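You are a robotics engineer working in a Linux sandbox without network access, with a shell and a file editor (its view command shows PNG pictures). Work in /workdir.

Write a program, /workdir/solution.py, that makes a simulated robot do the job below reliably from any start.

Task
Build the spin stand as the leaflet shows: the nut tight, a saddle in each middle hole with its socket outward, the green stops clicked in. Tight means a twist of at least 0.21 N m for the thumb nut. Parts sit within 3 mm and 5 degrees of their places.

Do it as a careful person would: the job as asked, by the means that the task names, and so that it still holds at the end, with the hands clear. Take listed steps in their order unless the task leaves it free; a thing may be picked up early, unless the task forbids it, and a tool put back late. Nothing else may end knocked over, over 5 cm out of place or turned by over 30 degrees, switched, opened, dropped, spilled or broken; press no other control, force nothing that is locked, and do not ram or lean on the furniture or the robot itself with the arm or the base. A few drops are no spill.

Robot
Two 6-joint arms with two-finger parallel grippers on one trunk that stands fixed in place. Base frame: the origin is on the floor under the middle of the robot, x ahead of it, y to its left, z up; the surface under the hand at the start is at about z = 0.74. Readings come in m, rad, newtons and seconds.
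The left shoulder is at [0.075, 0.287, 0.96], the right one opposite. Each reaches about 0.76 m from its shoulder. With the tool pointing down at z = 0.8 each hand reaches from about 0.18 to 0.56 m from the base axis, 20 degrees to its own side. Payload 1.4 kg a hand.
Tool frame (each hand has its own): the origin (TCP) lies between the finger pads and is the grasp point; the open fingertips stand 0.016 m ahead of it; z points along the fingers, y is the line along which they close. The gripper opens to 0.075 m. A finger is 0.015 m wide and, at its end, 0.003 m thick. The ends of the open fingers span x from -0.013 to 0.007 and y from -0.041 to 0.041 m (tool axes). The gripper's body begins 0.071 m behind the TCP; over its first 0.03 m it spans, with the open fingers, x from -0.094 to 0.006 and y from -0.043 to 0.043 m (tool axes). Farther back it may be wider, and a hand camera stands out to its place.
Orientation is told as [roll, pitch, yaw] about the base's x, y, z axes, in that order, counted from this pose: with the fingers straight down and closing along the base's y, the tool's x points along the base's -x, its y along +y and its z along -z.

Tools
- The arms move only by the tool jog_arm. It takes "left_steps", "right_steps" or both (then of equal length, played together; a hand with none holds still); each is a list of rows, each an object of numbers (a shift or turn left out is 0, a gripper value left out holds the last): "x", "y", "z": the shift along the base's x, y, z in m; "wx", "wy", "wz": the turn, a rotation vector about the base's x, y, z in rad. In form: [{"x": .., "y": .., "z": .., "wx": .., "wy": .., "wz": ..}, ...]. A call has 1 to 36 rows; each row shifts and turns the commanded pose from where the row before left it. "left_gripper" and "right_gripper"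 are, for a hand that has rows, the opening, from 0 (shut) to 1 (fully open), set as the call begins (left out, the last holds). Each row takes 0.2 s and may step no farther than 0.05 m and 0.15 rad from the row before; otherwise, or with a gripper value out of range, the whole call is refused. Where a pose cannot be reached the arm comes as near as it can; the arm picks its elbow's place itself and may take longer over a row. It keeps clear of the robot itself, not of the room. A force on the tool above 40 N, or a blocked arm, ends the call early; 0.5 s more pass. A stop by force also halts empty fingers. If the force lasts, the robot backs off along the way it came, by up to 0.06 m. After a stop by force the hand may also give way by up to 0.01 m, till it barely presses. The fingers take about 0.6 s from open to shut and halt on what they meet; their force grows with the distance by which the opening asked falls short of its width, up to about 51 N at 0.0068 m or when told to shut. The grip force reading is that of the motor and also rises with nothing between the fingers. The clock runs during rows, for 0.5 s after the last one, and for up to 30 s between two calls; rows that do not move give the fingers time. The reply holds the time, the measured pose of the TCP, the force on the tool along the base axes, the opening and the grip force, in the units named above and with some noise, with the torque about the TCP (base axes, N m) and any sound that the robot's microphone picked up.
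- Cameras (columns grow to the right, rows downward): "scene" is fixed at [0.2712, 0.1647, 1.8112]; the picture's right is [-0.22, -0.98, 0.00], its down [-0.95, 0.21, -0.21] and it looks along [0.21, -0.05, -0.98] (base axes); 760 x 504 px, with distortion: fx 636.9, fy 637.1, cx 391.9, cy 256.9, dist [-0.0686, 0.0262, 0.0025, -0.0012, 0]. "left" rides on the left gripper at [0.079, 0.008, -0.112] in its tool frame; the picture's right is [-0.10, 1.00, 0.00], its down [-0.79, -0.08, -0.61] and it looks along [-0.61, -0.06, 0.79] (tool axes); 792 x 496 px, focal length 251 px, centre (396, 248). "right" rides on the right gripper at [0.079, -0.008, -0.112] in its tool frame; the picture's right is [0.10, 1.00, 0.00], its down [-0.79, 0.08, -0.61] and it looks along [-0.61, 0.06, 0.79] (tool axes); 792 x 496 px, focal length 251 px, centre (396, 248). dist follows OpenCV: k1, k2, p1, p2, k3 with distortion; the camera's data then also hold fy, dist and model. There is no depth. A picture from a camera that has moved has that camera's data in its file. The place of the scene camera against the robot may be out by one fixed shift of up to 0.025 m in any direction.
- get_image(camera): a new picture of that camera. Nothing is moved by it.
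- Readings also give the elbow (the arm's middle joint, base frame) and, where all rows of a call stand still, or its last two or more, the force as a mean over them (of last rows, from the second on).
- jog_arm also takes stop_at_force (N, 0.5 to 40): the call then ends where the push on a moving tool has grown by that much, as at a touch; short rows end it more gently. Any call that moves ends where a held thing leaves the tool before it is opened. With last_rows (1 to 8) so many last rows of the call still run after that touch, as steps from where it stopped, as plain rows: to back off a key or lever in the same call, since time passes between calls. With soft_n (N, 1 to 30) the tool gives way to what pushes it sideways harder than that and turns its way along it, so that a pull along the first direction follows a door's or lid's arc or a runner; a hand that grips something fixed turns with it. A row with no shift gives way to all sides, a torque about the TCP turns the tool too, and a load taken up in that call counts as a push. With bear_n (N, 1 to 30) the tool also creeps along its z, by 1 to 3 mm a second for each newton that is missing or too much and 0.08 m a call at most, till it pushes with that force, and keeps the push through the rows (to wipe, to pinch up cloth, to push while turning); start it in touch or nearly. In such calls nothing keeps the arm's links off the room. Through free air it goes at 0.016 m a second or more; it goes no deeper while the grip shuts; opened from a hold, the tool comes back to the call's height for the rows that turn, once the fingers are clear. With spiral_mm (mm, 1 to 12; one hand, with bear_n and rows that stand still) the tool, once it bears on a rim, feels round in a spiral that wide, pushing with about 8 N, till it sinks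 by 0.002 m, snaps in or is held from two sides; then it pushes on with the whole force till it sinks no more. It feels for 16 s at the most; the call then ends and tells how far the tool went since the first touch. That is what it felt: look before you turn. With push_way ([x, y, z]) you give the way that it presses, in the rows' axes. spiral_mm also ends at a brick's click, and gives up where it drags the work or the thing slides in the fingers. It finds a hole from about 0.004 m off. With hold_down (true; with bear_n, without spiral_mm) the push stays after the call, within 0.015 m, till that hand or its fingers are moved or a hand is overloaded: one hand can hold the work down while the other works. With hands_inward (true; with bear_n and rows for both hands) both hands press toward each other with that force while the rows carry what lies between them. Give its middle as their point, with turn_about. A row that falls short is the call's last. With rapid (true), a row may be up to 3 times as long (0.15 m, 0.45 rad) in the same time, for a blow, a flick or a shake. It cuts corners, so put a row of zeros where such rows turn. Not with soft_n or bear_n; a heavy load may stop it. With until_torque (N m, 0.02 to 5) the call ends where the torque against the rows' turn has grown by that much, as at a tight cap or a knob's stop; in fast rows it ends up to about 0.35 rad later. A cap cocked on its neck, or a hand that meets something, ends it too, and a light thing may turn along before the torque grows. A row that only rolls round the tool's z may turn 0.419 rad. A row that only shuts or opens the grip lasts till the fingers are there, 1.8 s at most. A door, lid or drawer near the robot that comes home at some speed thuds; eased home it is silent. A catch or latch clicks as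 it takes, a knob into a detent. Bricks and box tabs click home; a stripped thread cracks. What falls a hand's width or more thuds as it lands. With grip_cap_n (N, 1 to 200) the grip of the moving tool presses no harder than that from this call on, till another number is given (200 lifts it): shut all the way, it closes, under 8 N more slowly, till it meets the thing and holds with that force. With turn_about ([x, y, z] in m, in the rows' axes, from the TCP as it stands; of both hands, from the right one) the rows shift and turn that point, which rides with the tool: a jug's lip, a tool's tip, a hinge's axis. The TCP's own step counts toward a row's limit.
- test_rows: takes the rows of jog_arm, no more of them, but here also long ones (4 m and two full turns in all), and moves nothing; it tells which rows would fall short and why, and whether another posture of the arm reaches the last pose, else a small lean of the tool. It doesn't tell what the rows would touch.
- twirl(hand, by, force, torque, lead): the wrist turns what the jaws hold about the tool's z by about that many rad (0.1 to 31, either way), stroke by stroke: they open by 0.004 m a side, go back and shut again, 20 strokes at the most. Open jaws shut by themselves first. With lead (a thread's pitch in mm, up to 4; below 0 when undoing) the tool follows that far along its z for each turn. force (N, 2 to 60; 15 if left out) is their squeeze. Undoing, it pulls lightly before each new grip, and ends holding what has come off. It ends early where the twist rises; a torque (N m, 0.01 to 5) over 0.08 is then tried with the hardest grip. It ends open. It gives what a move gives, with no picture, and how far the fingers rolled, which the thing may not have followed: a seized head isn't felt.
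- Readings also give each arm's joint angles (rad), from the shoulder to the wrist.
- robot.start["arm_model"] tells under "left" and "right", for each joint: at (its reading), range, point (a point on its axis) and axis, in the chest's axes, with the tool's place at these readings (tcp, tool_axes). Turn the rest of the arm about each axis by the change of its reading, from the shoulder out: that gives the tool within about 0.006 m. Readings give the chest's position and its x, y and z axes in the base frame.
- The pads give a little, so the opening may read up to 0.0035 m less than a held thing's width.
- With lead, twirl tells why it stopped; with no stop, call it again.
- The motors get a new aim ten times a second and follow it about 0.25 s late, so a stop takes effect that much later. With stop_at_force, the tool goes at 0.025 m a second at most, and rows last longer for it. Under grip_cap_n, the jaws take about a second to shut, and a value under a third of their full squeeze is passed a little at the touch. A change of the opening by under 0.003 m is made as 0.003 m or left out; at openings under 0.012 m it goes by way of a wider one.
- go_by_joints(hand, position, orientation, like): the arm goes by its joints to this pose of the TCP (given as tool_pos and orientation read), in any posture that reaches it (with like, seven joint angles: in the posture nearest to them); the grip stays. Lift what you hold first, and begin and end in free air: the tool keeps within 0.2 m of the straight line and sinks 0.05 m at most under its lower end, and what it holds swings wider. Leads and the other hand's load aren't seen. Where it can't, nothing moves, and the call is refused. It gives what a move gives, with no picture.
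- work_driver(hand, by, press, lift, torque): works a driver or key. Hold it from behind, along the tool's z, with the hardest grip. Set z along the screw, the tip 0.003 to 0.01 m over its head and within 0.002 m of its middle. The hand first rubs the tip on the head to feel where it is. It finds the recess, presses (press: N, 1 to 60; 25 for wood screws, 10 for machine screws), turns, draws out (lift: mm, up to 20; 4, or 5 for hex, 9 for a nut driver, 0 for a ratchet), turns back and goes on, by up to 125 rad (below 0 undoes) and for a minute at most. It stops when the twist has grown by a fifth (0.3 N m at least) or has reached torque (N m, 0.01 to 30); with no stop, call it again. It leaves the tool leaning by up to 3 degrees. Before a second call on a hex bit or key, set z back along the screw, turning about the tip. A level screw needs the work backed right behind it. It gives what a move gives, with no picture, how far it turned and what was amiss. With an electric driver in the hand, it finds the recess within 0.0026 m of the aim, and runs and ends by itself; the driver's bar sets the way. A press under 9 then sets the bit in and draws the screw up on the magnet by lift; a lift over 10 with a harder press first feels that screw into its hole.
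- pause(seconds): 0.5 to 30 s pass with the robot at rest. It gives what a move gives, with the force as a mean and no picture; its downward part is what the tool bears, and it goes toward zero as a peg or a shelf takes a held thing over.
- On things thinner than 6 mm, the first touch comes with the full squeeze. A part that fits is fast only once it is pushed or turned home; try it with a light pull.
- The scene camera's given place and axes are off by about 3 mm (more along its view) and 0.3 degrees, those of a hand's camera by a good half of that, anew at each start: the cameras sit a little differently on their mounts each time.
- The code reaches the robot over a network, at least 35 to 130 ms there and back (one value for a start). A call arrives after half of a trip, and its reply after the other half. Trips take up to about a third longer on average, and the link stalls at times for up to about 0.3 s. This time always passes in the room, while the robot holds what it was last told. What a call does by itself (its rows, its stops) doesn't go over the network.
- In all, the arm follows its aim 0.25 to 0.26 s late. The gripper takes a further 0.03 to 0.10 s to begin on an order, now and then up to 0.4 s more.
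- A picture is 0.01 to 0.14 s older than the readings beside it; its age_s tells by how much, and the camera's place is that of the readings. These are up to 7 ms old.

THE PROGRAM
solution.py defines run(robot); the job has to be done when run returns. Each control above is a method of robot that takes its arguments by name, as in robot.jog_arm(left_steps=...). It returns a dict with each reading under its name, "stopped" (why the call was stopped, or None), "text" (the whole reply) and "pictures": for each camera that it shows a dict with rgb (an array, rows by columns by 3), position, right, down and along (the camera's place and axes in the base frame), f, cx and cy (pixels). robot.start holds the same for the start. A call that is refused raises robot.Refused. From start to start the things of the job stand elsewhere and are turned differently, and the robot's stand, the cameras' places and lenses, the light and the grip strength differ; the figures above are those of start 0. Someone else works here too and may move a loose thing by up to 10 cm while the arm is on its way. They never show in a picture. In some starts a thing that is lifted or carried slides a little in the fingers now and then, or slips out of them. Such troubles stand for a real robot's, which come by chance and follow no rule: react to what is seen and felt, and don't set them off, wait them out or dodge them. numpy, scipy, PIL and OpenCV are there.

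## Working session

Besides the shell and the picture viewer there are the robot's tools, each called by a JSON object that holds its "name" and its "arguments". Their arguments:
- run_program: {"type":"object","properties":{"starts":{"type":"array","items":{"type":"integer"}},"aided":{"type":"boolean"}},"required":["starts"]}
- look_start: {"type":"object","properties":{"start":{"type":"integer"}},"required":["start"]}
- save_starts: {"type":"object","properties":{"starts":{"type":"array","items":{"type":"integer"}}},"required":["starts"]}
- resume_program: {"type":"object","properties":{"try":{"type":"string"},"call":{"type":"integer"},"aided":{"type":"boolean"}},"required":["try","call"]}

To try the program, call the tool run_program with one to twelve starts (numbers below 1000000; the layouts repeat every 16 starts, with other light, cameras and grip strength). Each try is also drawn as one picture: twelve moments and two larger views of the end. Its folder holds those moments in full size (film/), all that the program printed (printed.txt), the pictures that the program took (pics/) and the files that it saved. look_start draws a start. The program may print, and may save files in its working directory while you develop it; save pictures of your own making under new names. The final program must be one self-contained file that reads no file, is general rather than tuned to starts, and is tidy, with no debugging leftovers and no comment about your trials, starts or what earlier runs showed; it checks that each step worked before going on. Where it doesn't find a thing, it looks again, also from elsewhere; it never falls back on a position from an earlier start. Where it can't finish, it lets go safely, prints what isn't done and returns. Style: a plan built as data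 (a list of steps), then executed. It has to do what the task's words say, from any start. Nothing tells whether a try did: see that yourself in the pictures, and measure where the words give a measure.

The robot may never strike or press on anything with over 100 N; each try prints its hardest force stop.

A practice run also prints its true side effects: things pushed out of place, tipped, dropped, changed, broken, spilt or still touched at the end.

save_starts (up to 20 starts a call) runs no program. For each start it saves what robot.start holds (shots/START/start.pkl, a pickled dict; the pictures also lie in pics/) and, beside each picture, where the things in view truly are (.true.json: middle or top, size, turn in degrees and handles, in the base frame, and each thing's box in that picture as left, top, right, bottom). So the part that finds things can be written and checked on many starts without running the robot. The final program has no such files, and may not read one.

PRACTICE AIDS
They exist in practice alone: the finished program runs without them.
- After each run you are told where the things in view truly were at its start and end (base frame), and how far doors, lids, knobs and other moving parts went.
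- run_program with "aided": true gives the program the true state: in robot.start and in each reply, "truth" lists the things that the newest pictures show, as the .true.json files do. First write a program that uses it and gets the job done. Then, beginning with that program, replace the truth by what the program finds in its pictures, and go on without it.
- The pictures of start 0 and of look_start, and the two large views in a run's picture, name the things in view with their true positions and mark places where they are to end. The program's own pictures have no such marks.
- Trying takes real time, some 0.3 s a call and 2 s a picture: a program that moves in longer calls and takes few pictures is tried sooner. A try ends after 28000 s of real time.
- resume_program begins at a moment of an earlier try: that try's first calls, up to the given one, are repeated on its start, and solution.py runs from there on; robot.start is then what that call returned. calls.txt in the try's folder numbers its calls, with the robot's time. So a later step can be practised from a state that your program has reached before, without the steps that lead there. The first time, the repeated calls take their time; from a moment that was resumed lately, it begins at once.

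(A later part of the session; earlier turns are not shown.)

```bash
cd /workdir; cat src/a_geometry.py src/b_kinematics.py src/c_views.py src/d_mapping.py
```

```text
"""Builds the spin stand of the leaflet with two soft arms and their hand cameras.

The arms' readings are some degrees off, so every hand picture is placed on a map of the
table's speckles. Parts are found by fitting models of their edges, also while they are held.
"""
import collections
import contextlib
import copy
import itertools
from dataclasses import dataclass

import cv2
import numpy as np
from scipy.spatial import ConvexHull, cKDTree
from scipy.spatial.transform import Rotation

MM = 0.001
DEG = np.pi / 180
TABLE = 0.74
X, Y, Z = np.eye(3)


class Trouble(Exception):
    """A step did not work."""


# ---------------------------------------------------------------- poses (4 x 4 matrices)

def turn(vector):
    """Rotation matrices of rotation vectors."""
    return Rotation.from_rotvec(vector).as_matrix()


def turn_vector(matrix):
    return Rotation.from_matrix(matrix).as_rotvec()


def pose(place=(0, 0, 0), axes=np.eye(3)):
    place, axes = np.asarray(place, float), np.asarray(axes, float)
    result = np.zeros(np.broadcast_shapes(place.shape[:-1], axes.shape[:-2]) + (4, 4))
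    result[..., :3, :3], result[..., :3, 3], result[..., 3, 3] = axes, place, 1
    return result


def flat_pose(place, yaw):
    return pose(place, turn(np.multiply.outer(yaw, Z)))


def inverse(frame):
    axes = np.swapaxes(frame[..., :3, :3], -1, -2)
    return pose(-(axes @ frame[..., :3, 3:])[..., 0], axes)


def carry(frame, points):
    """Points given in a frame, told in its parent's axes."""
    return np.asarray(points) @ np.swapaxes(frame[..., :3, :3], -1, -2) + (
        frame[:3, 3] if frame.ndim == 2 else frame[..., None, :3, 3])


def nudged(frame, step):
    """The frame shifted by step[:3] and turned about its origin by step[3:], in outer axes."""
    step = np.asarray(step, float)
    return pose(frame[..., :3, 3] + step[..., :3], turn(step[..., 3:]) @ frame[..., :3, :3])


def shifted(frame, shift):
    return pose(frame[..., :3, 3] + shift, frame[..., :3, :3])


def step_between(start, end):
    """The step that nudges one frame onto another."""
    spin = turn_vector(end[..., :3, :3] @ np.swapaxes(start[..., :3, :3], -1, -2))
    return np.concatenate([end[..., :3, 3] - start[..., :3, 3], spin], -1)


def cross_matrix(vector):
    return np.cross(np.eye(3), np.asarray(vector)[..., None, :])


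def length(vector):
    return np.linalg.norm(vector, axis=-1)


def unit(vector):
    return vector / np.maximum(length(vector), 1e-12)[..., None]


def wrap(angle, period=2 * np.pi):
    return (angle + period / 2) % period - period / 2


def yaw_of(frame):
    return np.arctan2(frame[..., 1, 0], frame[..., 0, 0])


def spread(shift, spin, lever=(0, 0, 0), axes=np.eye(3)):
    """Covariance of a step from standard deviations along axes; it turns about the lever's end."""
    root = np.kron(np.eye(2), axes) * np.r_[np.broadcast_to(shift, 3), np.broadcast_to(spin, 3)]
    root[:3] += cross_matrix(lever) @ root[3:]
    return root @ root.T


# ---------------------------------------------------------------- the arms' links
# Joint angles are counted from the pose with the upper arm upright, the forearm ahead and the
# tool straight down, about the axes below, alike for both arms.

JOINT_AXES = np.array([Z, Y, Y, Y, X, Z])
LINKS = np.array([[0.02, 0, 0], [0, 0, 0.264], [0.245, 0, 0.06], [0, 0, -0.074], [0, 0, 0],
                  [-0.044, 0, -0.1663]])
JOINT_RANGE = np.array([[-2.0, 2.0], [-1.0, 2.0], [-1.12, 1.45], [-2.6, -0.04], [-1.53, 1.53],
                        [-2.05, 2.05]])
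ROOM_WEIGHTS = np.array([1, 1, 0.45, 1.5, 1, 1])
STRAIGHT = np.arctan2(LINKS[2, 0], LINKS[2, 2])
CAMERA_ON_WRIST = np.array([-0.13, 0, -0.045])
SHOULDER = {"left": np.array([0.06, 0.3, 0.96]), "right": np.array([0.06, -0.3, 0.96])}
TOOL_DOWN = np.diag([-1.0, 1, -1])


def link_frames(side, joints):
    """The places and the axes of the six joints, and the tool's pose."""
    joints = np.asarray(joints)
    place = np.broadcast_to(SHOULDER[side], joints.shape[:-1] + (3,))
    axes, places, directions = np.eye(3), [], []
    for index, (axis, link) in enumerate(zip(JOINT_AXES, LINKS)):
        axes = axes @ turn(np.multiply.outer(joints[..., index], axis))
        places.append(place)
        directions.append(axes @ axis)
        place = place + axes @ link
    return np.stack(places, -2), np.stack(directions, -2), pose(place, axes @ TOOL_DOWN)


def forward(side, joints):
    return link_frames(side, joints)[2]


def jacobian(side, joints, point=None):
    """How the joints shift a point that rides on the tool, and turn the tool."""
    places, directions, tool = link_frames(side, joints)
    point = tool[:3, 3] if point is None else point
    return np.vstack([np.cross(directions, point - places).T, directions.T])


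def solve_joints(side, tool):
    """Joint angles for tool poses. A pose out of reach gives an elbow beyond its range."""
    axes = tool[..., :3, :3] @ TOOL_DOWN
    wrist = tool[..., :3, 3] - axes @ LINKS[5] - SHOULDER[side]
    swing = np.arctan2(wrist[..., 1], wrist[..., 0])
    cos, sin = np.cos(swing)[..., None], np.sin(swing)[..., None]
    ahead, aside = cos * axes[..., 0, :] + sin * axes[..., 1, :], cos * axes[..., 1, :] - sin * axes[..., 0, :]
    pitch = np.arctan2(ahead[..., 2], axes[..., 2, 2])
    roll = -np.arcsin(np.clip(aside[..., 2], -1, 1))
    spin = np.arctan2(aside[..., 0], aside[..., 1])
    out = length(wrist[..., :2]) - LINKS[0, 0] - LINKS[3, 2] * np.sin(pitch)
    up = wrist[..., 2] - LINKS[3, 2] * np.cos(pitch)
    upper, fore = length(LINKS[1]), length(LINKS[2])
    cosine = (out ** 2 + up ** 2 - upper ** 2 - fore ** 2) / (2 * upper * fore)
    bend = np.arccos(np.clip(cosine, -1, 1))
    lift = np.arctan2(out, up) - np.arctan2(fore * np.sin(bend), upper + fore * np.cos(bend))
    elbow = bend - STRAIGHT
    return np.stack([swing, lift, elbow - np.maximum(cosine - 1, 0), pitch - lift - elbow, roll, spin], -1)


def joint_room(joints):
    """How far the joints may turn till one's range ends or the camera comes near the forearm."""
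    pitch, roll, spin = np.moveaxis(joints[..., 3:], -1, 0)
    x, y = CAMERA_ON_WRIST[0] * np.cos(spin), CAMERA_ON_WRIST[0] * np.sin(spin)
    y, z = y * np.cos(roll) - CAMERA_ON_WRIST[2] * np.sin(roll), y * np.sin(roll) + CAMERA_ON_WRIST[2] * np.cos(roll)
    z = z + LINKS[3, 2]
    camera = np.stack([x * np.cos(pitch) + z * np.sin(pitch), y, z * np.cos(pitch) - x * np.sin(pitch)], -1)
    nearest = np.clip(camera @ LINKS[2] / (LINKS[2] @ LINKS[2]), -1, 0)[..., None] * LINKS[2]
    return np.min([(np.minimum(joints - JOINT_RANGE[:, 0], JOINT_RANGE[:, 1] - joints) * ROOM_WEIGHTS).min(-1) - 0.02,
                   (length(camera - nearest) - 0.055) / 0.12], 0)


def within_range(side, joints):
    """Joint angles kept off their ends. The tool leans outward, about its TCP, where the wrist is at its end."""
    low, high = JOINT_RANGE[:, 0] + (0.02, 0.02, 0.06, 0.02, 0.02, 0.02), JOINT_RANGE[:, 1] - 0.02
    tool = forward(side, joints)
    for _ in range(4):
        excess = np.maximum(joints[..., 3:4] - high[3], 0)
        if excess.any():
            tool = pose(tool[..., :3, 3], turn(-0.8 * excess * link_frames(side, joints)[1][..., 3, :]) @ tool[..., :3, :3])
            joints = solve_joints(side, tool)
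    lack = np.maximum(low[2] - np.maximum(joints[..., 2:3], -STRAIGHT), 0)
    return np.clip(joints - lack * (0, 0.49, 0, 0.51, 0, 0), low, high)


def tool_axes(yaw, lean=0.0, roll=0.0):
    """The tool heading along yaw, its fingers leaning that way by lean and sideways by roll."""
    return (turn(np.multiply.outer(yaw, Z)) @ turn(np.multiply.outer(roll, X))
            @ turn(np.multiply.outer(-lean, Y)) @ TOOL_DOWN)


def read_tool(reply, side):
    axes = Rotation.from_euler("xyz", reply[side + "_orientation"]).as_matrix() @ TOOL_DOWN
    return pose(reply[side + "_tool_pos"], axes)


# ---------------------------------------------------------------- pictures

class View:
    """A picture with its camera. pose starts as the told one and is put right later."""

    def __init__(self, picture, side=None):
        self.rgb, self.side = picture["rgb"], side
        self.focal = np.array([picture["f"], picture.get("fy", picture["f"])])
        self.centre = np.array([picture["cx"], picture["cy"]]) - 0.5
        self.lens = picture.get("dist")
        axes = np.array([picture["right"], picture["down"], picture["along"]]).T
        self.told = self.pose = pose(picture["position"], Rotation.from_matrix(axes).as_matrix())
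        self.size = np.array(self.rgb.shape[1::-1])
        self.hidden = np.zeros(self.rgb.shape[:2], np.uint8)

    @property
    def place(self):
        return self.pose[:3, 3]

    def unmasked(self):
        view = copy.copy(self)
        view.hidden = np.zeros_like(self.hidden)
        return view

    def distort(self, slopes):
        if self.lens is None:
            return slopes
        k1, k2, p1, p2, k3 = self.lens
        x, y = slopes[..., 0], slopes[..., 1]
        r = x * x + y * y
        grow = 1 + r * (k1 + r * (k2 + r * k3))
        return np.stack([x * grow + 2 * p1 * x * y + p2 * (r + 2 * x * x),
                         y * grow + p1 * (r + 2 * y * y) + 2 * p2 * x * y], -1)

    def pixels(self, points):
        local = (np.asarray(points) - self.place) @ self.pose[:3, :3]
        slopes = local[..., :2] / np.maximum(local[..., 2:], 1e-3)
        return self.distort(slopes) * self.focal + self.centre

    def slopes(self, pixels):
        slopes = seen = (np.asarray(pixels) - self.centre) / self.focal
        for _ in range(0 if self.lens is None else 5):
            slopes = slopes + seen - self.distort(slopes)
        return slopes

    def on_level(self, pixels, height=TABLE):
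        return meet_level(self.pose, self.slopes(pixels), height)[0]

    def shows(self, pixels, border=2):
        """Whether pixels lie in the picture and aren't behind the camera's own gripper."""
        inside = ((pixels >= border) & (pixels < self.size - 1 - border)).all(-1)
        spot = np.clip(pixels + 0.5, 0, self.size - 1).astype(int)
        return inside & (self.hidden[spot[..., 1], spot[..., 0]] == 0)

    def tones(self, blur):
        """Logarithms of red over green, of blue over green, and of green."""
        logs = cv2.log(cv2.GaussianBlur(self.rgb.astype(np.float32), (0, 0), blur) + 6)
        return logs[..., 0] - logs[..., 1], logs[..., 2] - logs[..., 1], logs[..., 1].copy()


def meet_level(camera, slopes, height=TABLE):
    """Where a camera's rays meet a level plane, and at which depth."""
    axes = camera[..., None, :3, :] if camera.ndim > 2 else camera[:3]
    rays = axes[..., 0] * slopes[..., :1] + axes[..., 1] * slopes[..., 1:] + axes[..., 2]
    depth = (height - axes[..., 2, 3]) / np.minimum(rays[..., 2], -1e-3)
    return axes[..., 3] + rays * depth[..., None], depth


def projection(camera, points):
    """Slopes of points, their derivatives by the points, and their depths."""
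    local = (points - camera[:3, 3]) @ camera[:3, :3]
    depth = np.maximum(local[:, 2], 1e-3)
    slopes = local[:, :2] / depth[:, None]
    by_point = (camera[:3, :2].T - slopes[..., None] * camera[:3, 2]) / depth[:, None, None]
    return slopes, by_point, local[:, 2]


def by_step(by_point, levers):
    """Derivatives by a step of the frame that carries the points at these levers."""
    return np.concatenate([by_point, -by_point @ cross_matrix(levers)], -1)


def over_table(points):
    return (points[..., 0] > 0.19) & (points[..., 0] < 0.9) & (np.abs(points[..., 1]) < 0.72)


def masked_blur(values, weights, width):
    return cv2.GaussianBlur(values * weights, (0, 0), width) / (cv2.GaussianBlur(weights, (0, 0), width) + 1e-6)


def find_speckles(view):
    """The table's blue, violet and green speckles: pixels and their uncertainty.

    Also notes the table's tone in the view, against which colours are judged.
    """
    tones = view.tones(1.0 if view.side else 0.8)
    coarse = [tone[2::4, 2::4] for tone in tones]
    grid = np.stack(np.meshgrid(np.arange(2, view.size[0], 4), np.arange(2, view.size[1], 4)), -1)
    likely = over_table(view.on_level(grid)) & (coarse[0] > 0) & (coarse[1] < -0.1) & (coarse[2] > 3.6)
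    if likely.sum() < 200:
        view.table_tone = np.array([0.15, -0.3, 4.9])
        return np.zeros((0, 2)), np.zeros(0)
    middle = np.array([np.median(tone[likely]) for tone in coarse])
    for _ in range(3):
        away = np.hypot(coarse[0] - middle[0], coarse[1] - middle[1])
        close = likely & (away <= max(0.1, away[likely].min()))
        middle = np.array([coarse[0][close].mean(), coarse[1][close].mean(), np.median(coarse[2][close])])
    view.table_tone = middle
    bare = ((away < 0.13) & (coarse[2] > middle[2] - 1)).astype(np.float32)
    bare *= np.hypot(*(tone - masked_blur(tone, bare, 4) for tone in coarse[:2])) < 0.06

    def enlarge(values):
        return cv2.resize(values, tuple(view.size), interpolation=cv2.INTER_LINEAR)

    red, blue, light = (tone - enlarge(masked_blur(small, bare, width))
                        for tone, small, width in zip(tones, coarse, (3, 3, 2)))
    noise = 1.48 * np.median(np.abs(blue[2::4, 2::4][bare > 0]))
    least = max(0.05, 4 * noise)
    foreign = (blue < -0.13) | (light < -0.75) | (light > 0.3) | (enlarge(cv2.GaussianBlur(bare, (0, 0), 3)) < 0.35)
    foreign = cv2.dilate(foreign.astype(np.uint8) | view.hidden, np.ones((5, 5), np.uint8))
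    tint = np.maximum(np.maximum(blue + 0.3 * red, 0.7 * blue - 0.8 * red), 0)
    tint -= cv2.blur(cv2.morphologyEx(tint, cv2.MORPH_OPEN, np.ones((15, 15), np.uint8)), (7, 7))
    tops = cv2.dilate(tint, np.ones((9, 9), np.uint8))
    count, labels, boxes, _ = cv2.connectedComponentsWithStats(
        ((tint > 0.45 * tops) & (tops > least)).astype(np.uint8), connectivity=4)
    rows, columns = np.nonzero(labels)
    label, value = labels[rows, columns], tint[rows, columns]
    peak, top = np.zeros((2, count), np.float32)
    np.maximum.at(peak, label, value)
    np.maximum.at(top, label, tops[rows, columns])
    weight = np.maximum(value - 0.45 * peak[label], 0)

    def mean(values):
        return np.bincount(label, weight * values, count) / (np.bincount(label, weight, count) + 1e-9)

    pixels = np.stack([mean(columns), mean(rows)], -1)
    radius = np.sqrt(np.maximum(mean(columns ** 2.0 + rows ** 2.0) - (pixels ** 2).sum(-1), 0))
    good = ((np.bincount(label, foreign[rows, columns], count) == 0) & (peak > 1.3 * least)
            & (peak >= 0.999 * top) & (boxes[:, 4] >= 4) & (boxes[:, 4] < 1200)
            & (boxes[:, :2] > 1).all(-1) & (boxes[:, :2] + boxes[:, 2:4] < view.size - 1).all(-1)
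            & over_table(view.on_level(pixels)))
    return pixels[good], 0.35 + 0.1 * radius[good]


# ---------------------------------------------------------------- where the hands truly are

class ArmErrors:
    """What lies between an arm's readings and its true pose, learnt from its pictures.

    The errors are a shift (3) and a tilt (2) of the shoulder and an offset of each joint (6).
    """
    FIRST = np.array([0.012, 0.012, 0.003, 0.008, 0.025, 0.02, 0.02, 0.02, 0.05, 0.05, 0.05])
    DRIFT = np.array([0, 0, 0, 0, 0, 0.001, 0.001, 0.0015, 0.003, 0.003, 0.003])

    def __init__(self, side, told_eye):
        self.side, self.told_eye, self.eye = side, told_eye, told_eye
        self.values, self.doubt = np.zeros(11), np.diag(self.FIRST ** 2)
        self.play, self.last_joints = spread(1.5 * MM, 0.006), None

    def stand(self):
        tilt = turn(np.r_[self.values[3:5], 0])
        return pose(SHOULDER[self.side] + self.values[:3] - tilt @ SHOULDER[self.side], tilt)

    def tool(self, joints):
        return self.stand() @ forward(self.side, joints + self.values[5:])

    def joints(self, tool):
        return solve_joints(self.side, inverse(self.stand()) @ tool) - self.values[5:]

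    def joints_of(self, view):
        return solve_joints(self.side, view.told @ inverse(self.told_eye))

    def camera(self, joints):
        """The camera's pose and its derivatives by the errors."""
        camera = self.tool(joints) @ self.eye
        by_stand = np.eye(6)
        by_stand[:3, 3:] = -cross_matrix(camera[:3, 3] - SHOULDER[self.side])
        by_joints = jacobian(self.side, joints + self.values[5:], carry(inverse(self.stand()), camera[:3, 3]))
        return camera, np.hstack([by_stand[:, :5], by_joints])

    def expect(self, joints):
        """The camera's likely pose and its covariance after a move to these readings."""
        way = 0 if self.last_joints is None else length(joints - self.last_joints)
        self.doubt = self.doubt + np.diag(self.DRIFT ** 2) * (min(way, 2) + 0.05)
        self.last_joints = joints
        camera, slope = self.camera(joints)
        return camera, slope @ self.doubt @ slope.T + self.play

    def learn(self, joints, found, firmness):
        """Takes in a camera pose that was found from expect() and evidence of that firmness."""
        start = self.values
        for _ in range(3):
            camera, slope = self.camera(joints)
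            expected = slope @ self.doubt @ slope.T + self.play
            gain = self.doubt @ slope.T @ np.linalg.inv(expected)
            self.values = start + gain @ (step_between(camera, found) + slope @ (self.values - start))
        doubt = self.doubt - gain @ (expected - np.linalg.inv(np.linalg.inv(expected) + firmness)) @ gain.T
        self.doubt = (doubt + doubt.T) / 2


class SpeckleMap:
    """The table's speckles in the base frame, on which the pictures are placed."""

    def __init__(self, scene):
        self.spots = scene.on_level(self.prepare(scene))
        self.blur = 1.5 * MM

    @staticmethod
    def prepare(view):
        pixels, noise = find_speckles(view)
        view.marks, view.noise = view.slopes(pixels), noise / view.focal[0]
        return pixels

    def match(self, view, camera):
        """For each speckle of the view the nearest one of the map, with errors and derivatives."""
        slopes, by_point, depth = projection(camera, self.spots)
        slopes[depth < 0.03] = 1e3
        nearest = cKDTree(slopes).query(view.marks)[1]
        by_camera = -by_step(by_point[nearest], self.spots[nearest] - camera[:3, 3])
        return nearest, view.marks - slopes[nearest], by_camera, by_point[nearest], depth[nearest]

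    def settle(self, view, expected, doubt, step, widths):
        """Draws a camera pose onto the map. Gives a score, the pose, its firmness and the hits."""
        prior = np.linalg.inv(doubt)
        for width in widths:
            _, error, slope, _, depth = self.match(view, nudged(expected, step))
            noise = width * np.hypot(view.noise, self.blur / np.maximum(depth, 0.03))
            miss = length(error) / noise
            weight = 1 / (noise * (1 + (miss / 2.5) ** 2)) ** 2
            firmness = np.einsum("n,nia,nib->ab", weight, slope, slope)
            pull = np.einsum("n,nia,ni->a", weight, slope, error) - prior @ step
            step = step + np.linalg.solve(firmness + prior, pull)
        score = np.exp(-0.25 * miss ** 2).sum() - 0.1 * step @ prior @ step
        return score, nudged(expected, step), firmness, int((miss < 2.5).sum())

    def search(self, view, expected, doubt):
        """Tries many camera poses round the expected one and settles the likeliest."""
        steps = np.random.default_rng(0).multivariate_normal(np.zeros(6), doubt, 3000)
        ground, depth = meet_level(nudged(expected, steps), view.marks[:70])
        away = cKDTree(self.spots).query(ground, distance_upper_bound=0.03)[0]
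        scores = np.exp(-0.5 * (away / (0.02 * depth)) ** 2).sum(-1)
        return max((self.settle(view, expected, doubt, step, (3, 2.5, 2, 1.5, 1, 1, 1))
                    for step in steps[np.argsort(-scores)[:20]]), key=lambda result: result[0])

    def place(self, view, errors):
        """Finds a hand picture's true pose and lets the arm's errors learn from it."""
        view.joints = errors.joints_of(view)
        view.pose, doubt = errors.expect(view.joints)
        self.prepare(view)
        view.hits, view.doubt = 0, doubt
        if len(view.marks) < 4:
            return
        wanted = max(5, 0.4 * len(view.marks))
        result = self.settle(view, view.pose, doubt, np.zeros(6), (6, 4, 2.5, 1.5, 1, 1))
        if result[3] < wanted or np.trace(doubt[3:, 3:]) > 0.02 ** 2:
            result = max(result, self.search(view, view.pose, 1.5 * doubt), key=lambda found: found[0])
        if result[3] >= max(5, 0.15 * len(view.marks)):
            _, view.pose, firmness, view.hits = result
            view.doubt = np.linalg.inv(np.linalg.inv(doubt) + firmness)
            errors.learn(view.joints, view.pose, firmness)

    def adjust(self, views, errors):
        """One step of a joint least-squares fit of the views, the arms' errors and the map."""
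        first = {side: 6 * len(views) + 11 * index for index, side in enumerate(errors)}
        size = 6 * len(views) + 11 * len(errors)
        normal = np.diag(np.r_[np.zeros(size), np.full(2 * len(self.spots), 1e3)])
        pull, seen = np.zeros(len(normal)), np.zeros(len(self.spots))

        def add(columns, slope, error):
            np.add.at(normal, (columns[:, :, None], columns[:, None]), np.swapaxes(slope, 1, 2) @ slope)
            np.add.at(pull, columns, np.einsum("nia,ni->na", slope, error))

        for index, view in enumerate(views):
            own = 6 * index + np.arange(6)
            spot, error, by_camera, by_point, depth = self.match(view, view.pose)
            miss = length(error) / np.hypot(view.noise, self.blur / np.maximum(depth, 0.03))
            weight = (miss < 3) / view.noise / np.sqrt(1 + (miss / 1.5) ** 2)
            view.known = miss < 3
            np.add.at(seen, spot[view.known], 1)
            add(np.c_[np.tile(own, (len(spot), 1)), size + 2 * spot, size + 2 * spot + 1],
                np.concatenate([by_camera, by_point[..., :2]], -1) * weight[:, None, None], error * weight[:, None])
            if view.side:
                camera, slope = errors[view.side].camera(view.joints)
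                scale = 1 / np.repeat([0.8 * MM, 0.003], 3)
                add(np.r_[own, first[view.side] + np.arange(11)][None], (np.c_[np.eye(6), -slope] * scale[:, None])[None],
                    (step_between(view.pose, camera) * scale)[None])
            else:
                scale = 1 / np.repeat([15 * MM, 0.006], 3)
                add(own[None], np.diag(scale)[None], (step_between(view.pose, view.told) * scale)[None])
        for side, arm in errors.items():
            add(first[side] + np.arange(11)[None], np.diag(1 / arm.FIRST)[None], (-arm.values / arm.FIRST)[None])
        change = np.linalg.solve(normal, pull)
        for index, view in enumerate(views):
            view.pose = nudged(view.pose, change[6 * index:6 * index + 6])
        for side, arm in errors.items():
            arm.values = arm.values + change[first[side]:first[side] + 11]
        self.spots[:, :2] += change[size:].reshape(-1, 2)
        return seen

    def add_spots(self, views):
        """Adds the speckles that the hand pictures show and the map lacks."""
        found = [meet_level(view.pose, view.marks[~view.known]) for view in views if view.side]
        points = np.vstack([points[depth < 0.45] for points, depth in found])
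        tree, used, new = cKDTree(points), np.zeros(len(points), bool), []
        for point in points:
            group = [index for index in tree.query_ball_point(point, 2.5 * MM) if not used[index]]
            if len(group) > 1:
                used[group] = True
                new.append(points[group].mean(0))
        self.spots = np.vstack([self.spots] + new)

    def refine(self, views, errors):
        """Makes the rough map of the scene camera a fine one, from placed hand pictures."""
        for blur in (1.5, 1.0, 0.5, 0.3):
            self.blur = blur * MM
            self.adjust(views, errors)
            seen = self.adjust(views, errors)
            self.spots = self.spots[seen >= (1 if blur > 0.5 else 2)]
            if blur > 0.3:
                self.add_spots(views)
        self.blur = 0.25 * MM
        for arm in errors.values():
            arm.play = spread(0.4 * MM, 0.0015)
```

```bash
cd /workdir; cat src/e_shapes.py src/f_parts.py src/f_seats.py
```

```text
# ---------------------------------------------------------------- shapes

# Ranges of (red over green, blue over green, green), as logarithms against the table's tone.
COLOURS = {
    "yellow": [(-0.05, 0.6), (-3.0, -0.7), (-1.8, 1.0)],
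    "green": [(-3.0, -0.4), (-1.0, 0.6), (-2.2, 0.7)],
    "red": [(0.25, 3.5), (-0.45, 0.8), (-3.5, 0.3)],
    "blue": [(-3.0, -0.35), (0.33, 1.6), (-2.5, 0.3)],
    "black": [(-0.3, 0.1), (0.0, 0.6), (-3.5, -0.65)],
    "steel": [(-0.25, 0.0), (0.11, 0.5), (-1.0, 1.0)],
    "white": [(-0.25, -0.02), (0.12, 0.5), (-0.1, 1.2)],
    "brass": [(0.05, 0.6), (-1.6, -0.45), (-1.6, 0.7)],
    "wood": [(0.1, 0.5), (-0.9, -0.2), (-1.3, 0.4)],
}


class Solid:
    """A convex piece of one colour: its planes, and its edges with the normals on their two sides."""

    def __init__(self, corners, colour=None):
        self.corners, self.colour = np.asarray(corners, float), colour
        hull = ConvexHull(self.corners)
        self.planes = np.unique(hull.equations.round(7), axis=0)
        normals, edges = hull.equations[:, :3], []
        for facet, (indices, neighbours) in enumerate(zip(hull.simplices, hull.neighbors)):
            for corner, other in enumerate(neighbours):
                if other > facet and normals[facet] @ normals[other] < 0.99999:
                    edges.append([*self.corners[np.delete(indices, corner)], normals[facet], normals[other]])
        self.edges = np.array(edges)
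        self.middle = (self.corners.min(0) + self.corners.max(0)) / 2
        self.radius = length(self.corners - self.middle).max()

    def distance(self, points):
        """A lower bound on the distance of points; below zero inside."""
        return (points @ self.planes[:, :3].T + self.planes[:, 3]).max(-1)

    def blocks(self, eye, points):
        """Whether the piece stands between an eye and points."""
        at_eye = self.planes[:, :3] @ eye + self.planes[:, 3]
        rise = at_eye - (points @ self.planes[:, :3].T + self.planes[:, 3])
        crossing = at_eye / np.where(np.abs(rise) < 1e-12, 1e-12, rise)
        enter = np.where(rise > -1e-12, crossing, 0).max(-1)
        return np.maximum(enter, 0) < np.where(rise < -1e-12, crossing, 1).min(-1, initial=1)


def circle(radius, height, sides=32, middle=(0, 0)):
    angles = np.arange(sides) * 2 * np.pi / sides
    return np.c_[radius * np.cos(angles) + middle[0], radius * np.sin(angles) + middle[1],
                 np.full(sides, height)] * MM


def lathe(colour, *profile, sides=32):
    """A round piece through (radius, height) pairs in mm."""
    return Solid(np.vstack([circle(radius, height, sides) for radius, height in profile]), colour)


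def box(colour, xs, ys, zs):
    return Solid(np.array(list(itertools.product(xs, ys, zs))) * MM, colour)


def hole(colour, radius, height, middle=(0, 0), facing=Z):
    """The rim of a hole in a level face, as edges."""
    rim = circle(radius, height, 24, middle)
    after = np.roll(rim, -1, 0)
    return colour, np.stack([rim, after, np.tile(facing, (24, 1)), unit(rim.mean(0) - (rim + after) / 2)], 1)


def in_pieces(edges):
    """The edges cut into pieces of 6 mm at most."""
    counts = np.ceil(length(edges[:, 1] - edges[:, 0]) / (6 * MM)).astype(int)
    pieces = np.repeat(edges, counts, 0)
    span = (pieces[:, 1] - pieces[:, 0]) / np.repeat(counts, counts)[:, None]
    pieces[:, 0] += span * np.concatenate([np.arange(count) for count in counts])[:, None]
    pieces[:, 1] = pieces[:, 0] + span
    return pieces


class Shape:
    """Solids and holes. A part's origin is the middle of its underside, with z up."""

    def __init__(self, solids, holes=()):
        self.solids = solids
        groups = [(solid.colour, self.free_edges(solid)) for solid in solids if solid.colour] + list(holes)
        self.edges = np.vstack([edges for _, edges in groups] or [np.zeros((0, 4, 3))])
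        self.ranges = np.array([COLOURS[colour] for colour, edges in groups for _ in edges])
        self.corners = np.vstack([solid.corners for solid in solids])
        self.middle = (self.corners.min(0) + self.corners.max(0)) / 2
        self.radius = length(self.corners - self.middle).max()

    def free_edges(self, solid):
        """The edges of a solid, without those where it joins another."""
        edges = in_pieces(solid.edges)
        first, second = edges[:, 2], edges[:, 3]
        cosine = (first * second).sum(-1, keepdims=True)
        free = np.ones(len(edges), bool)
        for face, side in ((first, second), (second, first)):
            probes = edges[:, :2].mean(1) + 0.1 * MM * face - 0.4 * MM * unit(side - cosine * face)
            for other in self.solids:
                free &= (other is solid) | (other.distance(probes) > 0)
        return edges[free]

    def inside(self, colour):
        """Points well inside the solids of a colour."""
        return np.vstack([0.35 * solid.middle + 0.65 * solid.corners for solid in self.solids if solid.colour == colour])

    def distance(self, frame, points):
        """A lower bound on the distance of points, exact enough within 5 cm."""
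        local = carry(inverse(frame), points)
        result = np.maximum(self.corners.min(0) - local, local - self.corners.max(0)).max(-1)
        near = result < 0.05
        if near.any():
            result[near] = np.min([solid.distance(local[near]) for solid in self.solids], 0)
        return result

    def blocks(self, frame, eye, points):
        eye, points = carry(inverse(frame), eye), carry(inverse(frame), points)
        rays, result = unit(points - eye), np.zeros(len(points), bool)
        for solid in self.solids:
            way = solid.middle - eye
            near = ~result & (way @ way - (rays @ way) ** 2 < solid.radius ** 2)
            if near.any():
                result[near] = solid.blocks(eye, points[near])
        return result


# ---------------------------------------------------------------- the gripper (tool frame, mm)

PAD = np.array([1.0, 0, 9.5]) * MM
FINGER_END = [(7.2, 0, 13.2), (7.2, 2.15, 13.2), (5.7, 0, 14.7), (5.7, 2, 14.7), (-3.3, 0, 14.7), (-3.3, 2, 14.7),
              (-7.7, 0, 12.4), (-7.7, 2, 12.4)]
FINGER_WAIST = [(7.2, 0.7, -13.1), (7.2, 6.9, -13.1), (-29.3, 0.7, -13.1), (-29.3, 3.7, -13.1)]
FINGER_ROOT = [(7.2, 24.35, -55), (7.2, 3, -55), (-42.5, 1.9, -29.4), (-42.5, 5, -29.4), (-64.5, 3, -55),
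               (-64.5, 10, -55)]


def gripper_shape(opening):
    """The gripper as its own camera sees it; only the fingers' outer edges are fitted."""
    fingers = [Solid((np.array(piece + FINGER_WAIST) * MM + Y * opening / 2) * (1, side, 1), "black")
               for piece in (FINGER_END, FINGER_ROOT) for side in (-1, 1)]
    wide = opening / 2 / MM + 26
    shape = Shape(fingers + [box(None, (-92, 9), (-wide, wide), (-72, -54)), box(None, (-94, 6), (-46, 46), (-102, -70)),
                             Solid(np.vstack([circle(32, z, 8, (-44, 0)) for z in (-150, -100)]))])
    x, y, z = shape.edges[:, :2].mean(1).T / MM
    keep = (z > -50) & (x > -45) & ~((x > 6) & (z < 8) & (np.abs(y) - opening / 2 / MM < 2.8))
    shape.edges, shape.ranges = shape.edges[keep], shape.ranges[keep]
    return shape


def gripper_bulk(opening):
    """The gripper with its camera and wrist, as the other hand's obstacle."""
    return Shape(gripper_shape(opening).solids + [box(None, (-20, 104), (-24, 24), (-138, -100)),
                                                  box(None, (-88, 0), (-44, 44), (-250, -140))])


def finger_balls():
    """Balls (x, y, z, radius) that cover a finger, with more to spare away from its end."""
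    balls = [(x, y, z, 0) for x, z in ((7, 14.5), (5.5, 16), (1, 16), (-3.3, 16), (-8, 13.5)) for y in (0, 2.8)]
    for z, count in ((9, 4), (4, 5), (-2, 6), (-9, 6), (-17, 6), (-27, 6), (-38, 6), (-50, 6)):
        back = np.interp(z, (-55, 13), (-65, -8))
        radius = np.interp(z, (-55, -13, 13), (9, 4, 1.5))
        for x in np.linspace(7.5 - radius / 2, back + radius / 2, count):
            balls.append((x, radius, z, radius))
            if z < -20 and x > -20:
                balls.append((x, np.interp(z, (-55, -13), (18, 4)), z, radius))
    return np.array(balls)


FINGER_BALLS = finger_balls()
BODY_BALLS = np.array([(x, y, -80, 23) for x in (-78, -54, -30, -5) for y in (-30, -10, 10, 30)]
                      + [(-44, 0, z, 40) for z in (-110, -140, -170)] + [(10, 0, -122, 12), (35, 0, -122, 12),
                                                                        (60, 0, -122, 12), (86, -6, -121, 21),
                                                                        (86, 6, -121, 21)])
SLIDE_BALLS = np.array([(x, 16, -64, 16) for x in (-82, -62, -42, -22, -2)])


def gripper_balls(opening, chosen=slice(None)):
    """Middles and radii of the balls that cover the gripper, at one or several openings."""
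    moving = np.vstack([FINGER_BALLS, SLIDE_BALLS])
    balls = np.vstack([moving, moving * (1, -1, 1, 1), BODY_BALLS]) * MM
    ways = np.repeat([Y / 2, -Y / 2, 0 * Y], [len(moving), len(moving), len(BODY_BALLS)], 0)
    return balls[chosen, :3] + np.multiply.outer(opening, ways[chosen]), balls[chosen, 3]


# ---------------------------------------------------------------- the parts

@dataclass(eq=False)
class Kind:
    """A kind of part.

    poses: how it may lie over a point of the table; yaws: the turns that look different;
    twin: a pose of nearly the same outline; slack: its freedom in height and tilt as it lies.
    """
    name: str
    colour: str
    shape: Shape
    count: int = 1
    poses: tuple = (np.eye(4),)
    yaws: tuple = (0.0,)
    twin: np.ndarray = None
    slack: tuple = (0.3 * MM, 0.003)

    @property
    def round(self):
        return len(self.yaws) == 1 and self.twin is None


def washer(colour, radius, top, bore, bottom=0.0, sides=32):
    return Shape([lathe(colour, (radius, bottom), (radius, top), sides=sides)], [hole(colour, bore, top)])


def hub_shape():
    arc = [(27.8 * np.cos(angle), 27.8 * np.sin(angle)) for angle in np.linspace(24.8, 65.2, 5) * DEG]
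    lug = np.array([(x, y, z) for x, y in arc + [(11.65, 11.65)] for z in (50, 56.2)]
                   + [(max(x, 13.25), max(y, 13.25), 57.8) for x, y in arc + [(0, 0)]]) * MM
    return Shape([lathe("red", (17.6, 0), (17.6, 44)), lathe("red", (27.8, 44), (27.8, 50)),
                  lathe("steel", (3.9, 50), (3.9, 76), (2.9, 77), sides=16)]
                 + [Solid(lug * (x, y, 1), "red") for x in (-1, 1) for y in (-1, 1)])


def arm_shape(colour, bridge):
    """An arm whose notch leaves a bridge between these heights."""
    return Shape([box(colour, (11.7 * end, 150 * end), (-11, 11), (0, 10)) for end in (-1, 1)]
                 + [box(colour, (-11.7, 11.7), (-11, 11), bridge)],
                 [hole(colour, 4.2, bridge[1])]
                 + [hole(colour, 3.7, 10, (x * end, 0)) for x in (70, 100, 130) for end in (-1, 1)])


def jig_shape():
    """The tray, the rack and the arms' rests, which are screwed down round the base."""
    solids = [box("wood", (5, 115), (-215, -105), (0, 8)), box("wood", (-57, 127), (-280, -244), (0, 12))]
    solids += [Solid(np.vstack([circle(radius, z, 8, (x, y)) for z in heights]))
               for x in (25, 95) for y in (-125, -195) for radius, heights in ((12, (8, 18)), (4, (18, 23)))]
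    for side in (-1, 1):
        solids.append(box("wood", (162, 178), (59 * side, 277 * side), (0, 4)))
        solids += [box("wood", (150, 190), (y * side - 6, y * side + 6), (0, 12)) for y in (53, 283)]
    return Shape(solids)


def raised(height):
    return pose(Z * height * MM)


def steps_of(degrees, span):
    return tuple(np.arange(0, span, degrees) * DEG)


HALF_TURN = flat_pose((0, 0, 0), np.pi)
ON_TRAY = (raised(18), raised(0))
ON_RESTS = dict(poses=(raised(6),), yaws=steps_of(3, 180), slack=(6 * MM, 0.04))
SADDLE_LEG = 9.5

BASE = Kind("base", "blue", Shape([
    lathe("blue", (73.5, 0), (74.66, 2.55), (74.66, 14.5), (73.06, 16.1), (30, 19), sides=64),
    lathe("blue", (30, 19), (20, 28)), lathe("blue", (20, 28), (20, 30)), lathe("steel", (6, 30), (6, 82.5), (4.4, 84.1), sides=20)]))
JIG = Kind("jig", "wood", jig_shape())
LEAFLET = Kind("leaflet", "white", Shape([
    Solid(np.array([(x + thick, y, x + 5) for x in (0, 210) for y in (-210, 210) for thick in (0, 2)]) * MM, "white"),
    Solid(np.array([(x, y, z) for x, z in ((3, 0), (3, 4), (210, 0), (210, 211)) for y in (-208, 208)]) * MM)]),
    yaws=tuple(np.arange(-30, 31, 4) * DEG), slack=(1 * MM, 0.01))
RING = Kind("bearing ring", "steel", washer("steel", 17.6, 4.5, 6.4), 2, ON_TRAY)
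CAGE = Kind("ball cage", "brass", Shape([lathe("brass", (18.1, 2), (18.1, 4)), lathe(None, (13, 0), (13, 2), sides=8)],
                                        [hole("brass", 6.4, 4)]), 1, ON_TRAY)
DISC = Kind("clamp disc", "white", washer("white", 20, 3.8, 4.2), 1, ON_TRAY)
HUB = Kind("red hub", "red", hub_shape(), twin=flat_pose((0, 0, 0), 45 * DEG))
SILVER_ARM = Kind("silver arm", "steel", arm_shape("steel", (0, 5)), **ON_RESTS)
BLACK_ARM = Kind("black arm", "black", arm_shape("black", (5, 10)), **ON_RESTS)
NUT = Kind("thumb nut", "black", washer("black", 15.5, 12.5, 4.1))
SADDLE = Kind("saddle", "yellow", Shape(
    [box("yellow", (-21.85, 21.85), (-15.9, 15.9), (SADDLE_LEG, 18.7))]
    + [box("yellow", (-21.85, 21.85), (11.7 * side, 15.9 * side), (0, SADDLE_LEG)) for side in (-1, 1)],
    [hole("yellow", 3.9, 18.7, (13, 0))]), 4, yaws=steps_of(10, 180), twin=HALF_TURN)
PEG = Kind("green stop", "green", Shape([lathe("green", (7.9, 8.2), (7.9, 29.3), sides=20),
                                         lathe("steel", (2.2, 0), (3.55, 1.4), (3.55, 8.2), sides=16)]), 4,
           (pose((-18.75 * MM, 0, 7.9 * MM), turn(Y * np.pi / 2)),), steps_of(15, 180),
           pose((0, 0, 37.5 * MM), turn(Y * np.pi)))
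PARTS = (HUB, SILVER_ARM, BLACK_ARM, SADDLE, PEG, DISC, RING, CAGE, NUT)


@dataclass(eq=False)
class Thing:
    kind: Kind
    frame: np.ndarray
    mounted: bool = False
    detours: float = 0.0

    @property
    def place(self):
        return self.frame[:3, 3]

    @property
    def middle(self):
        return carry(self.frame, self.kind.shape.middle)


@dataclass
class Seat:
    """Where a kind belongs: at one of some poses on a carrier. It engages from travel above them."""
    kind: Kind
    carriers: tuple
    poses: np.ndarray
    travel: float
    clicks: bool = False


def any_yaw(x, height, degrees=10):
    return flat_pose(np.array([x, 0, height]) * MM, np.array(steps_of(degrees, 360)))


LOWER_RING_SEAT = Seat(RING, (BASE,), any_yaw(0, 30), 54 * MM)
CAGE_SEAT = Seat(CAGE, (BASE,), any_yaw(0, 34), 48 * MM)
UPPER_RING_SEAT = Seat(RING, (BASE,), any_yaw(0, 40), 44 * MM)
HUB_SEAT = Seat(HUB, (BASE,), any_yaw(0, 44), 40 * MM)
SILVER_SEAT = Seat(SILVER_ARM, (HUB,), any_yaw(0, 50, 90), 27 * MM)
BLACK_SEAT = Seat(BLACK_ARM, (SILVER_ARM,), any_yaw(0, 0, 90)[1::2], 22 * MM)
DISC_SEAT = Seat(DISC, (HUB,), any_yaw(0, 60), 17 * MM)
NUT_SEAT = Seat(NUT, (HUB,), any_yaw(0, 71.5), 5.5 * MM)
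SADDLE_SEAT = Seat(SADDLE, (SILVER_ARM, BLACK_ARM),
                   flat_pose(np.array([[100, 0, 10 - SADDLE_LEG], [-100, 0, 10 - SADDLE_LEG]]) * MM, np.array([0, np.pi])),
                   SADDLE_LEG * MM)
PEG_SEAT = Seat(PEG, (SADDLE,), any_yaw(13, 10.5), 8.2 * MM, clicks=True)
SEATS = (LOWER_RING_SEAT, CAGE_SEAT, UPPER_RING_SEAT, HUB_SEAT, SILVER_SEAT, BLACK_SEAT, DISC_SEAT, NUT_SEAT, SADDLE_SEAT,
         PEG_SEAT)
```

```bash
cd /workdir; cat src/g_fitting.py src/g_search.py
```

```text
# ---------------------------------------------------------------- fitting a shape to pictures

def likeness(rgb, table_tone, ranges, ease=0.05):
    """From 0 to 1: how well colours lie in their ranges."""
    red, green, blue = np.moveaxis(np.log(rgb + 6), -1, 0)
    limits, total = (ranges + table_tone[:, None]).astype(np.float32), 0
    for index, (tone, width) in enumerate(((red - green, ease), (blue - green, ease), (green, 0.25))):
        total = total + ((tone - np.clip(tone, limits[..., index, 0], limits[..., index, 1])) / width) ** 2
    return np.exp(-0.5 * total)


def hidden_by(shapes, eye, points):
    """Which points one of the (shape, frame) pairs hides from an eye."""
    rays, result = unit(points - eye), np.zeros(len(points), bool)
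    for shape, frame in shapes:
        way = carry(frame, shape.middle) - eye
        if (way @ way - (rays @ way) ** 2 < shape.radius ** 2).any():
            result |= shape.blocks(frame, eye, points)
    return result


class Outline:
    """Points on a shape's visible edges in one view, and how edge-like the picture is across them."""
    STEP = 0.5

    def __init__(self, view, shape, frame, others, spacing):
        eye = carry(inverse(frame), view.place)
        start, end, first, second = shape.edges.transpose(1, 0, 2)
        fronts = [((eye - start) * normal).sum(-1) > 0 for normal in (first, second)]
        rim = fronts[0] != fronts[1]
        usable = rim | (fronts[0] & ((first * second).sum(-1) < 0.85))
        spans = np.minimum(length(view.pixels(carry(frame, end)) - view.pixels(carry(frame, start))), 900) * usable
        ends = np.cumsum(spans)
        marks = np.arange(0.5 * spacing, ends[-1], max(spacing, ends[-1] / 500))
        edge = np.searchsorted(ends, marks)
        part = (ends[edge] - marks) / spans[edge]
        along, outward = (end - start)[edge], unit(first + second)[edge]
        local = start[edge] + part[:, None] * along
        across = unit(np.cross(local - eye, along))
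        across *= np.sign((across * outward).sum(-1) + 1e-9)[:, None]
        points, lifted = carry(frame, local), carry(frame, local + 0.3 * MM * outward)
        seen = view.shows(view.pixels(points)) & ((points - view.place) @ view.pose[:3, 2] > 0.03)
        seen[seen] = ~hidden_by([(shape, frame), *others], view.place, lifted[seen])
        self.view, self.edge, self.part, self.local = view, edge[seen], part[seen], local[seen]
        self.rim, self.ranges = rim[self.edge], shape.ranges[self.edge]
        self.pixels = view.pixels(points[seen])
        tangent = unit(view.pixels(carry(frame, self.local + 1e-4 * unit(along[seen]))) - self.pixels)
        self.normals = tangent[:, ::-1] * (1, -1)
        aside = view.pixels(carry(frame, self.local + 1e-4 * across[seen])) - self.pixels
        self.normals *= np.sign((self.normals * aside).sum(-1))[:, None]

    def __len__(self):
        return len(self.local)

    def offsets(self, frame):
        """How far the points move outward if the shape stands at frame, and the derivatives."""
        points = carry(frame, self.local)
        by_point = np.einsum("ni,nij->nj", self.normals * self.view.focal, projection(self.view.pose, points)[1])
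        return (((self.view.pixels(points) - self.pixels) * self.normals).sum(-1),
                by_step(by_point[:, None], points - frame[:3, 3])[:, 0])

    def scan(self, reach):
        """Samples the picture across the points, up to reach pixels either way."""
        self.half = int(reach / self.STEP)
        across = np.arange(-self.half - 5, self.half + 6)[:, None] * self.STEP * self.normals[:, None]
        sideways = (self.normals[:, ::-1] * (1, -1))[:, None]
        lines = [(self.pixels[:, None] + across + aside * sideways).astype(np.float32) for aside in (-1, 0, 1)]
        colours = sum(cv2.remap(self.view.rgb, line, None, cv2.INTER_LINEAR, borderMode=cv2.BORDER_REPLICATE)
                      .astype(np.float32) for line in lines) / 3
        colours = (colours[:, :-2] + 2 * colours[:, 1:-1] + colours[:, 2:]) / 4
        self.jump = length(colours[:, 5:-3] - colours[:, 3:-5])
        level = length(colours[:, 4:-4]) + 60
        like = likeness(colours, self.view.table_tone, self.ranges[:, None], 0.07)
        inner, outer = like[:, :-8], like[:, 8:]
        strength = 1 - np.exp(-(self.jump / level / 0.06) ** 2)
        peaks = (self.jump >= np.roll(self.jump, 1, 1)) & (self.jump > np.roll(self.jump, -1, 1))
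        peaks[:, [0, -1]] = False
        self.answer = (peaks * strength * (0.1 + 0.9 * inner) * self.view.shows(lines[1][:, 5:-5])
                       * np.where(self.rim[:, None], 1 - 0.6 * outer, 0.6 * outer)).astype(np.float32)

    def score(self, offsets, width):
        """The summed answers for columns of offsets, with the answers widened."""
        kernel = np.exp(-0.5 * (np.arange(-12, 13) / 4.0) ** 2)
        wide = self.answer.copy()
        for shift in range(1, int(3 * width / self.STEP) + 1):
            fade = np.interp(shift * self.STEP / width, np.arange(13) / 4.0, kernel[12:])
            wide[:, shift:] = np.maximum(wide[:, shift:], fade * self.answer[:, :-shift])
            wide[:, :-shift] = np.maximum(wide[:, :-shift], fade * self.answer[:, shift:])
        index = np.rint(offsets / self.STEP).astype(int) + self.half
        inside = (index >= 0) & (index <= 2 * self.half)
        return (np.take_along_axis(wide, np.clip(index, 0, 2 * self.half), 1) * inside).sum(0)

    def nearest(self, offsets, width):
        """For each point the likeliest edge near its offset: where it lies and how sure it is."""
        grid = np.arange(-self.half, self.half + 1) * self.STEP
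        rated = self.answer / (1 + ((grid - offsets[:, None]) / width) ** 2) ** 2
        rows, best = np.arange(len(self)), np.clip(rated.argmax(1), 1, 2 * self.half - 1)
        before, top, after = (self.jump[rows, best + shift] for shift in (-1, 0, 1))
        fine = np.clip(0.5 * (after - before) / np.maximum(2 * top - before - after, 1e-6), -0.5, 0.5)
        return grid[best] + fine * self.STEP, rated[rows, best]


@dataclass
class Fit:
    frame: np.ndarray
    quality: float = 0.0
    points: int = 0


def fit_shape(views, shape, frame, doubt, others=()):
    """The pose near frame at which a shape's edges fit the views best; doubt is frame's covariance.

    A seventh unknown lets all outlines swell a little, as blur and contrast make them do.
    """
    values, vectors = np.linalg.eigh(doubt)
    root = np.c_[vectors * np.sqrt(np.maximum(values, 0)), np.zeros(6)]
    state, result = np.zeros(7), Fit(frame)
    draws = np.random.default_rng(0).standard_normal((7, 1200))
    draws[:, 0] = draws[6] = 0
    for scope in (1.0, 0.35, 0.0):
        now = nudged(frame, root @ state)
        outlines = [line for line in (Outline(view, shape, now, others, 2.5) for view in views) if len(line) > 3]
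        if not outlines:
            return Fit(frame)
        scores = -1.5 * ((state[:, None] + scope * draws) ** 2).sum(0)
        for line in outlines:
            slope = line.offsets(now)[1] @ root * scope
            swing = np.percentile(length(slope), 80)
            line.scan(np.clip(3 + 2.5 * swing, 4, 40))
            line.width = np.clip(0.25 * swing, 0.8, 3.0)
            scores += line.score(slope @ draws, line.width) if scope else 0
        state = state + scope * draws[:, scores.argmax()]
        for widen in (2.0, 1.5, 1.0, 1.0):
            normal, pull, support = np.eye(7), -state, 0.0
            for line in outlines:
                offsets, slope = line.offsets(nudged(frame, root @ state))
                slope = slope @ root
                slope[:, 6] = 0.25 * line.rim
                offsets = offsets + slope[:, 6] * state[6]
                found, weight = line.nearest(offsets, widen * line.width * 1.3)
                normal = normal + slope.T @ (slope * weight[:, None]) / line.width ** 2
                pull = pull + slope.T @ (weight * (found - offsets)) / line.width ** 2
                support += np.minimum(weight / np.where(line.rim, 0.6, 0.4), 1).sum()
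            state = state + np.linalg.solve(normal, pull)
        count = sum(map(len, outlines))
        result = Fit(nudged(frame, root @ state), support / count, count)
    return result


# ---------------------------------------------------------------- finding things on the table

CELL = 2 * MM
CORNER = np.array([0.19, -0.64])
CELLS = (360, 640)


def colour_map(views, colour, height):
    """Seen from above, how much the plane at this height has a colour, over all the views."""
    grid = np.stack(np.meshgrid(*(np.arange(1.5, count, 4) for count in CELLS), indexing="ij"), -1) * CELL + CORNER
    points = np.concatenate([grid, np.full(grid.shape[:2] + (1,), height)], -1)
    total, weights = np.zeros((2,) + CELLS, np.float32)
    for view in views:
        rays = points - view.place
        sharpness = (-rays[..., 2] * view.focal[0] / length(rays) ** 2 / 1000) ** 2 * (rays @ view.pose[:3, 2] > 0.04)
        pixels = cv2.resize(view.pixels(points).astype(np.float32), CELLS[::-1])
        weight = cv2.resize(sharpness.astype(np.float32), CELLS[::-1]) * cv2.remap(
            (view.hidden == 0).astype(np.uint8), pixels, None, cv2.INTER_NEAREST)
        seen = weight > 0.01
        rgb = cv2.remap(view.rgb, pixels, None, cv2.INTER_LINEAR)[seen].astype(np.float32)
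        total[seen] += weight[seen] * likeness(rgb, view.table_tone, np.array(COLOURS[colour]))
        weights += weight
    return total / (weights + 0.03)


def stencil(outlines):
    """Weights that add up what lies within convex outlines and take off what lies round them."""
    half = int(max(np.abs(outline).max() for outline in outlines) / CELL) + 6
    inside = np.zeros((2 * half + 1, 2 * half + 1), np.uint8)
    for outline in outlines:
        corners = np.rint((outline[:, ::-1] / CELL + half) * 16).astype(np.int32)
        cv2.fillConvexPoly(inside, cv2.convexHull(corners), 1, shift=4)
    near, far = (cv2.dilate(inside, cv2.getStructuringElement(cv2.MORPH_ELLIPSE, (size, size))) for size in (3, 11))
    return (inside / inside.sum() - (far - near) / (far - near).sum()).astype(np.float32)


def likely_frames(views, kind, lying):
    """Poses at which patches of the kind's colour and footprint lie, with their scores."""
    pieces = [carry(lying, solid.corners) for solid in kind.shape.solids if solid.colour == kind.colour]
    height = np.max([piece[:, 2].max() - min(0.3 * np.ptp(piece[:, 2]), 8 * MM) for piece in pieces])
    if kind is LEAFLET:
        pieces, height = [np.minimum(pieces[0], (0.03, 1, 0))], 0
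    colours = colour_map(views, kind.colour, TABLE + height)
    best, yaws = np.zeros((2,) + CELLS, np.float32)
    for yaw in kind.yaws:
        weights = stencil([carry(flat_pose((0, 0, 0), yaw), piece)[:, :2] for piece in pieces])
        score = cv2.filter2D(colours, -1, weights, borderType=cv2.BORDER_REPLICATE)
        yaws[score > best], best = yaw, np.maximum(best, score)
    peaks = np.argwhere((best >= cv2.dilate(best, np.ones((13, 13), np.uint8))) & (best > 0.08))
    return [(best[tuple(peak)], flat_pose(np.r_[peak * CELL + CORNER, TABLE], yaws[tuple(peak)]) @ lying)
            for peak in peaks]


def best_views(views, shape, frame, count=3):
    """The views that show most of a shape, and largest."""
    points = carry(frame, shape.edges[::max(1, len(shape.edges) // 40), 0])

    def worth(view):
        ahead = (points - view.place) @ view.pose[:3, 2] > 0.03
        return (view.shows(view.pixels(points)) * ahead * view.focal[0] / length(points - view.place)).mean()

    return sorted(views, key=worth, reverse=True)[:count]


def lying_doubt(kind, frame, shift, spin):
    """The covariance of a thing that may have slid and turned on the table about its middle."""
    height, tilt = kind.slack
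    return spread((shift, shift, height), (tilt, tilt, 0 if kind.round else spin), frame[:3, :3] @ kind.shape.middle)


def fit_lying(views, kind, frame, others, shift, spin, favour=1.0):
    """The fit of a thing that lies near frame, or near the twin of that pose if that is better by favour."""
    starts = [frame] + ([frame @ kind.twin] if kind.twin is not None else [])
    fits = [fit_shape(views, kind.shape, start, lying_doubt(kind, start, shift, spin), others) for start in starts]
    return fits[-1] if fits[-1].quality > favour * fits[0].quality else fits[0]


def overlap(kind, frame, others):
    """Whether a thing at frame would lie inside one of the others, or just under it."""
    points = carry(frame, kind.shape.inside(kind.colour)) + np.multiply.outer((0, 6 * MM, 12 * MM), Z)[:, None]
    return any((shape.distance(where, points) < 0).any(0).mean() > 0.3 for shape, where in others)


def find_jig(views, base):
    """The jig, which stands round the base, turned to where the wood is."""
    frames = flat_pose(base[:3, 3], np.array(steps_of(2, 360)))
    cells = (carry(frames, JIG.shape.inside("wood"))[..., :2] - CORNER) / CELL
    wood = cv2.remap(colour_map(views, "wood", TABLE + 8 * MM), cells[..., ::-1].astype(np.float32), None, cv2.INTER_LINEAR)
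    frame = frames[wood.sum(-1).argmax()]
    return fit_shape(best_views(views, JIG.shape, frame, 4), JIG.shape, frame, spread((MM, MM, 0.2 * MM), (0, 0, 0.03)))


def search(views, kind, count, others):
    """Up to count things of a kind that aren't among the others, which are (shape, frame) pairs."""
    fits = []
    guesses = sorted((guess for lying in kind.poses for guess in likely_frames(views, kind, lying)),
                     key=lambda guess: -guess[0])
    guesses = [guess for guess in guesses if not overlap(kind, guess[1], others)]
    for score, frame in guesses[:(count + 2) * len(kind.poses)]:
        if score < 0.3 * guesses[0][0]:
            break
        chosen = best_views(views, kind.shape, frame)
        spin = 0.2 if len(kind.yaws) == 1 else kind.yaws[1] - kind.yaws[0]
        fit = fit_lying(chosen, kind, frame, others, 25 * MM if kind is LEAFLET else 3 * MM, spin)
        fit = fit_lying(chosen, kind, fit.frame, others, 1.5 * MM, spin / 2)
        fits.append((fit.quality * score ** 0.3, fit))
    found = []
    for _, fit in sorted(fits, key=lambda pair: -pair[0]):
        taken = others + [(kind.shape, old.frame) for old in found]
        if fit.quality > 0.25 and len(found) < count and not overlap(kind, fit.frame, taken):
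            found.append(fit)
    return found
```

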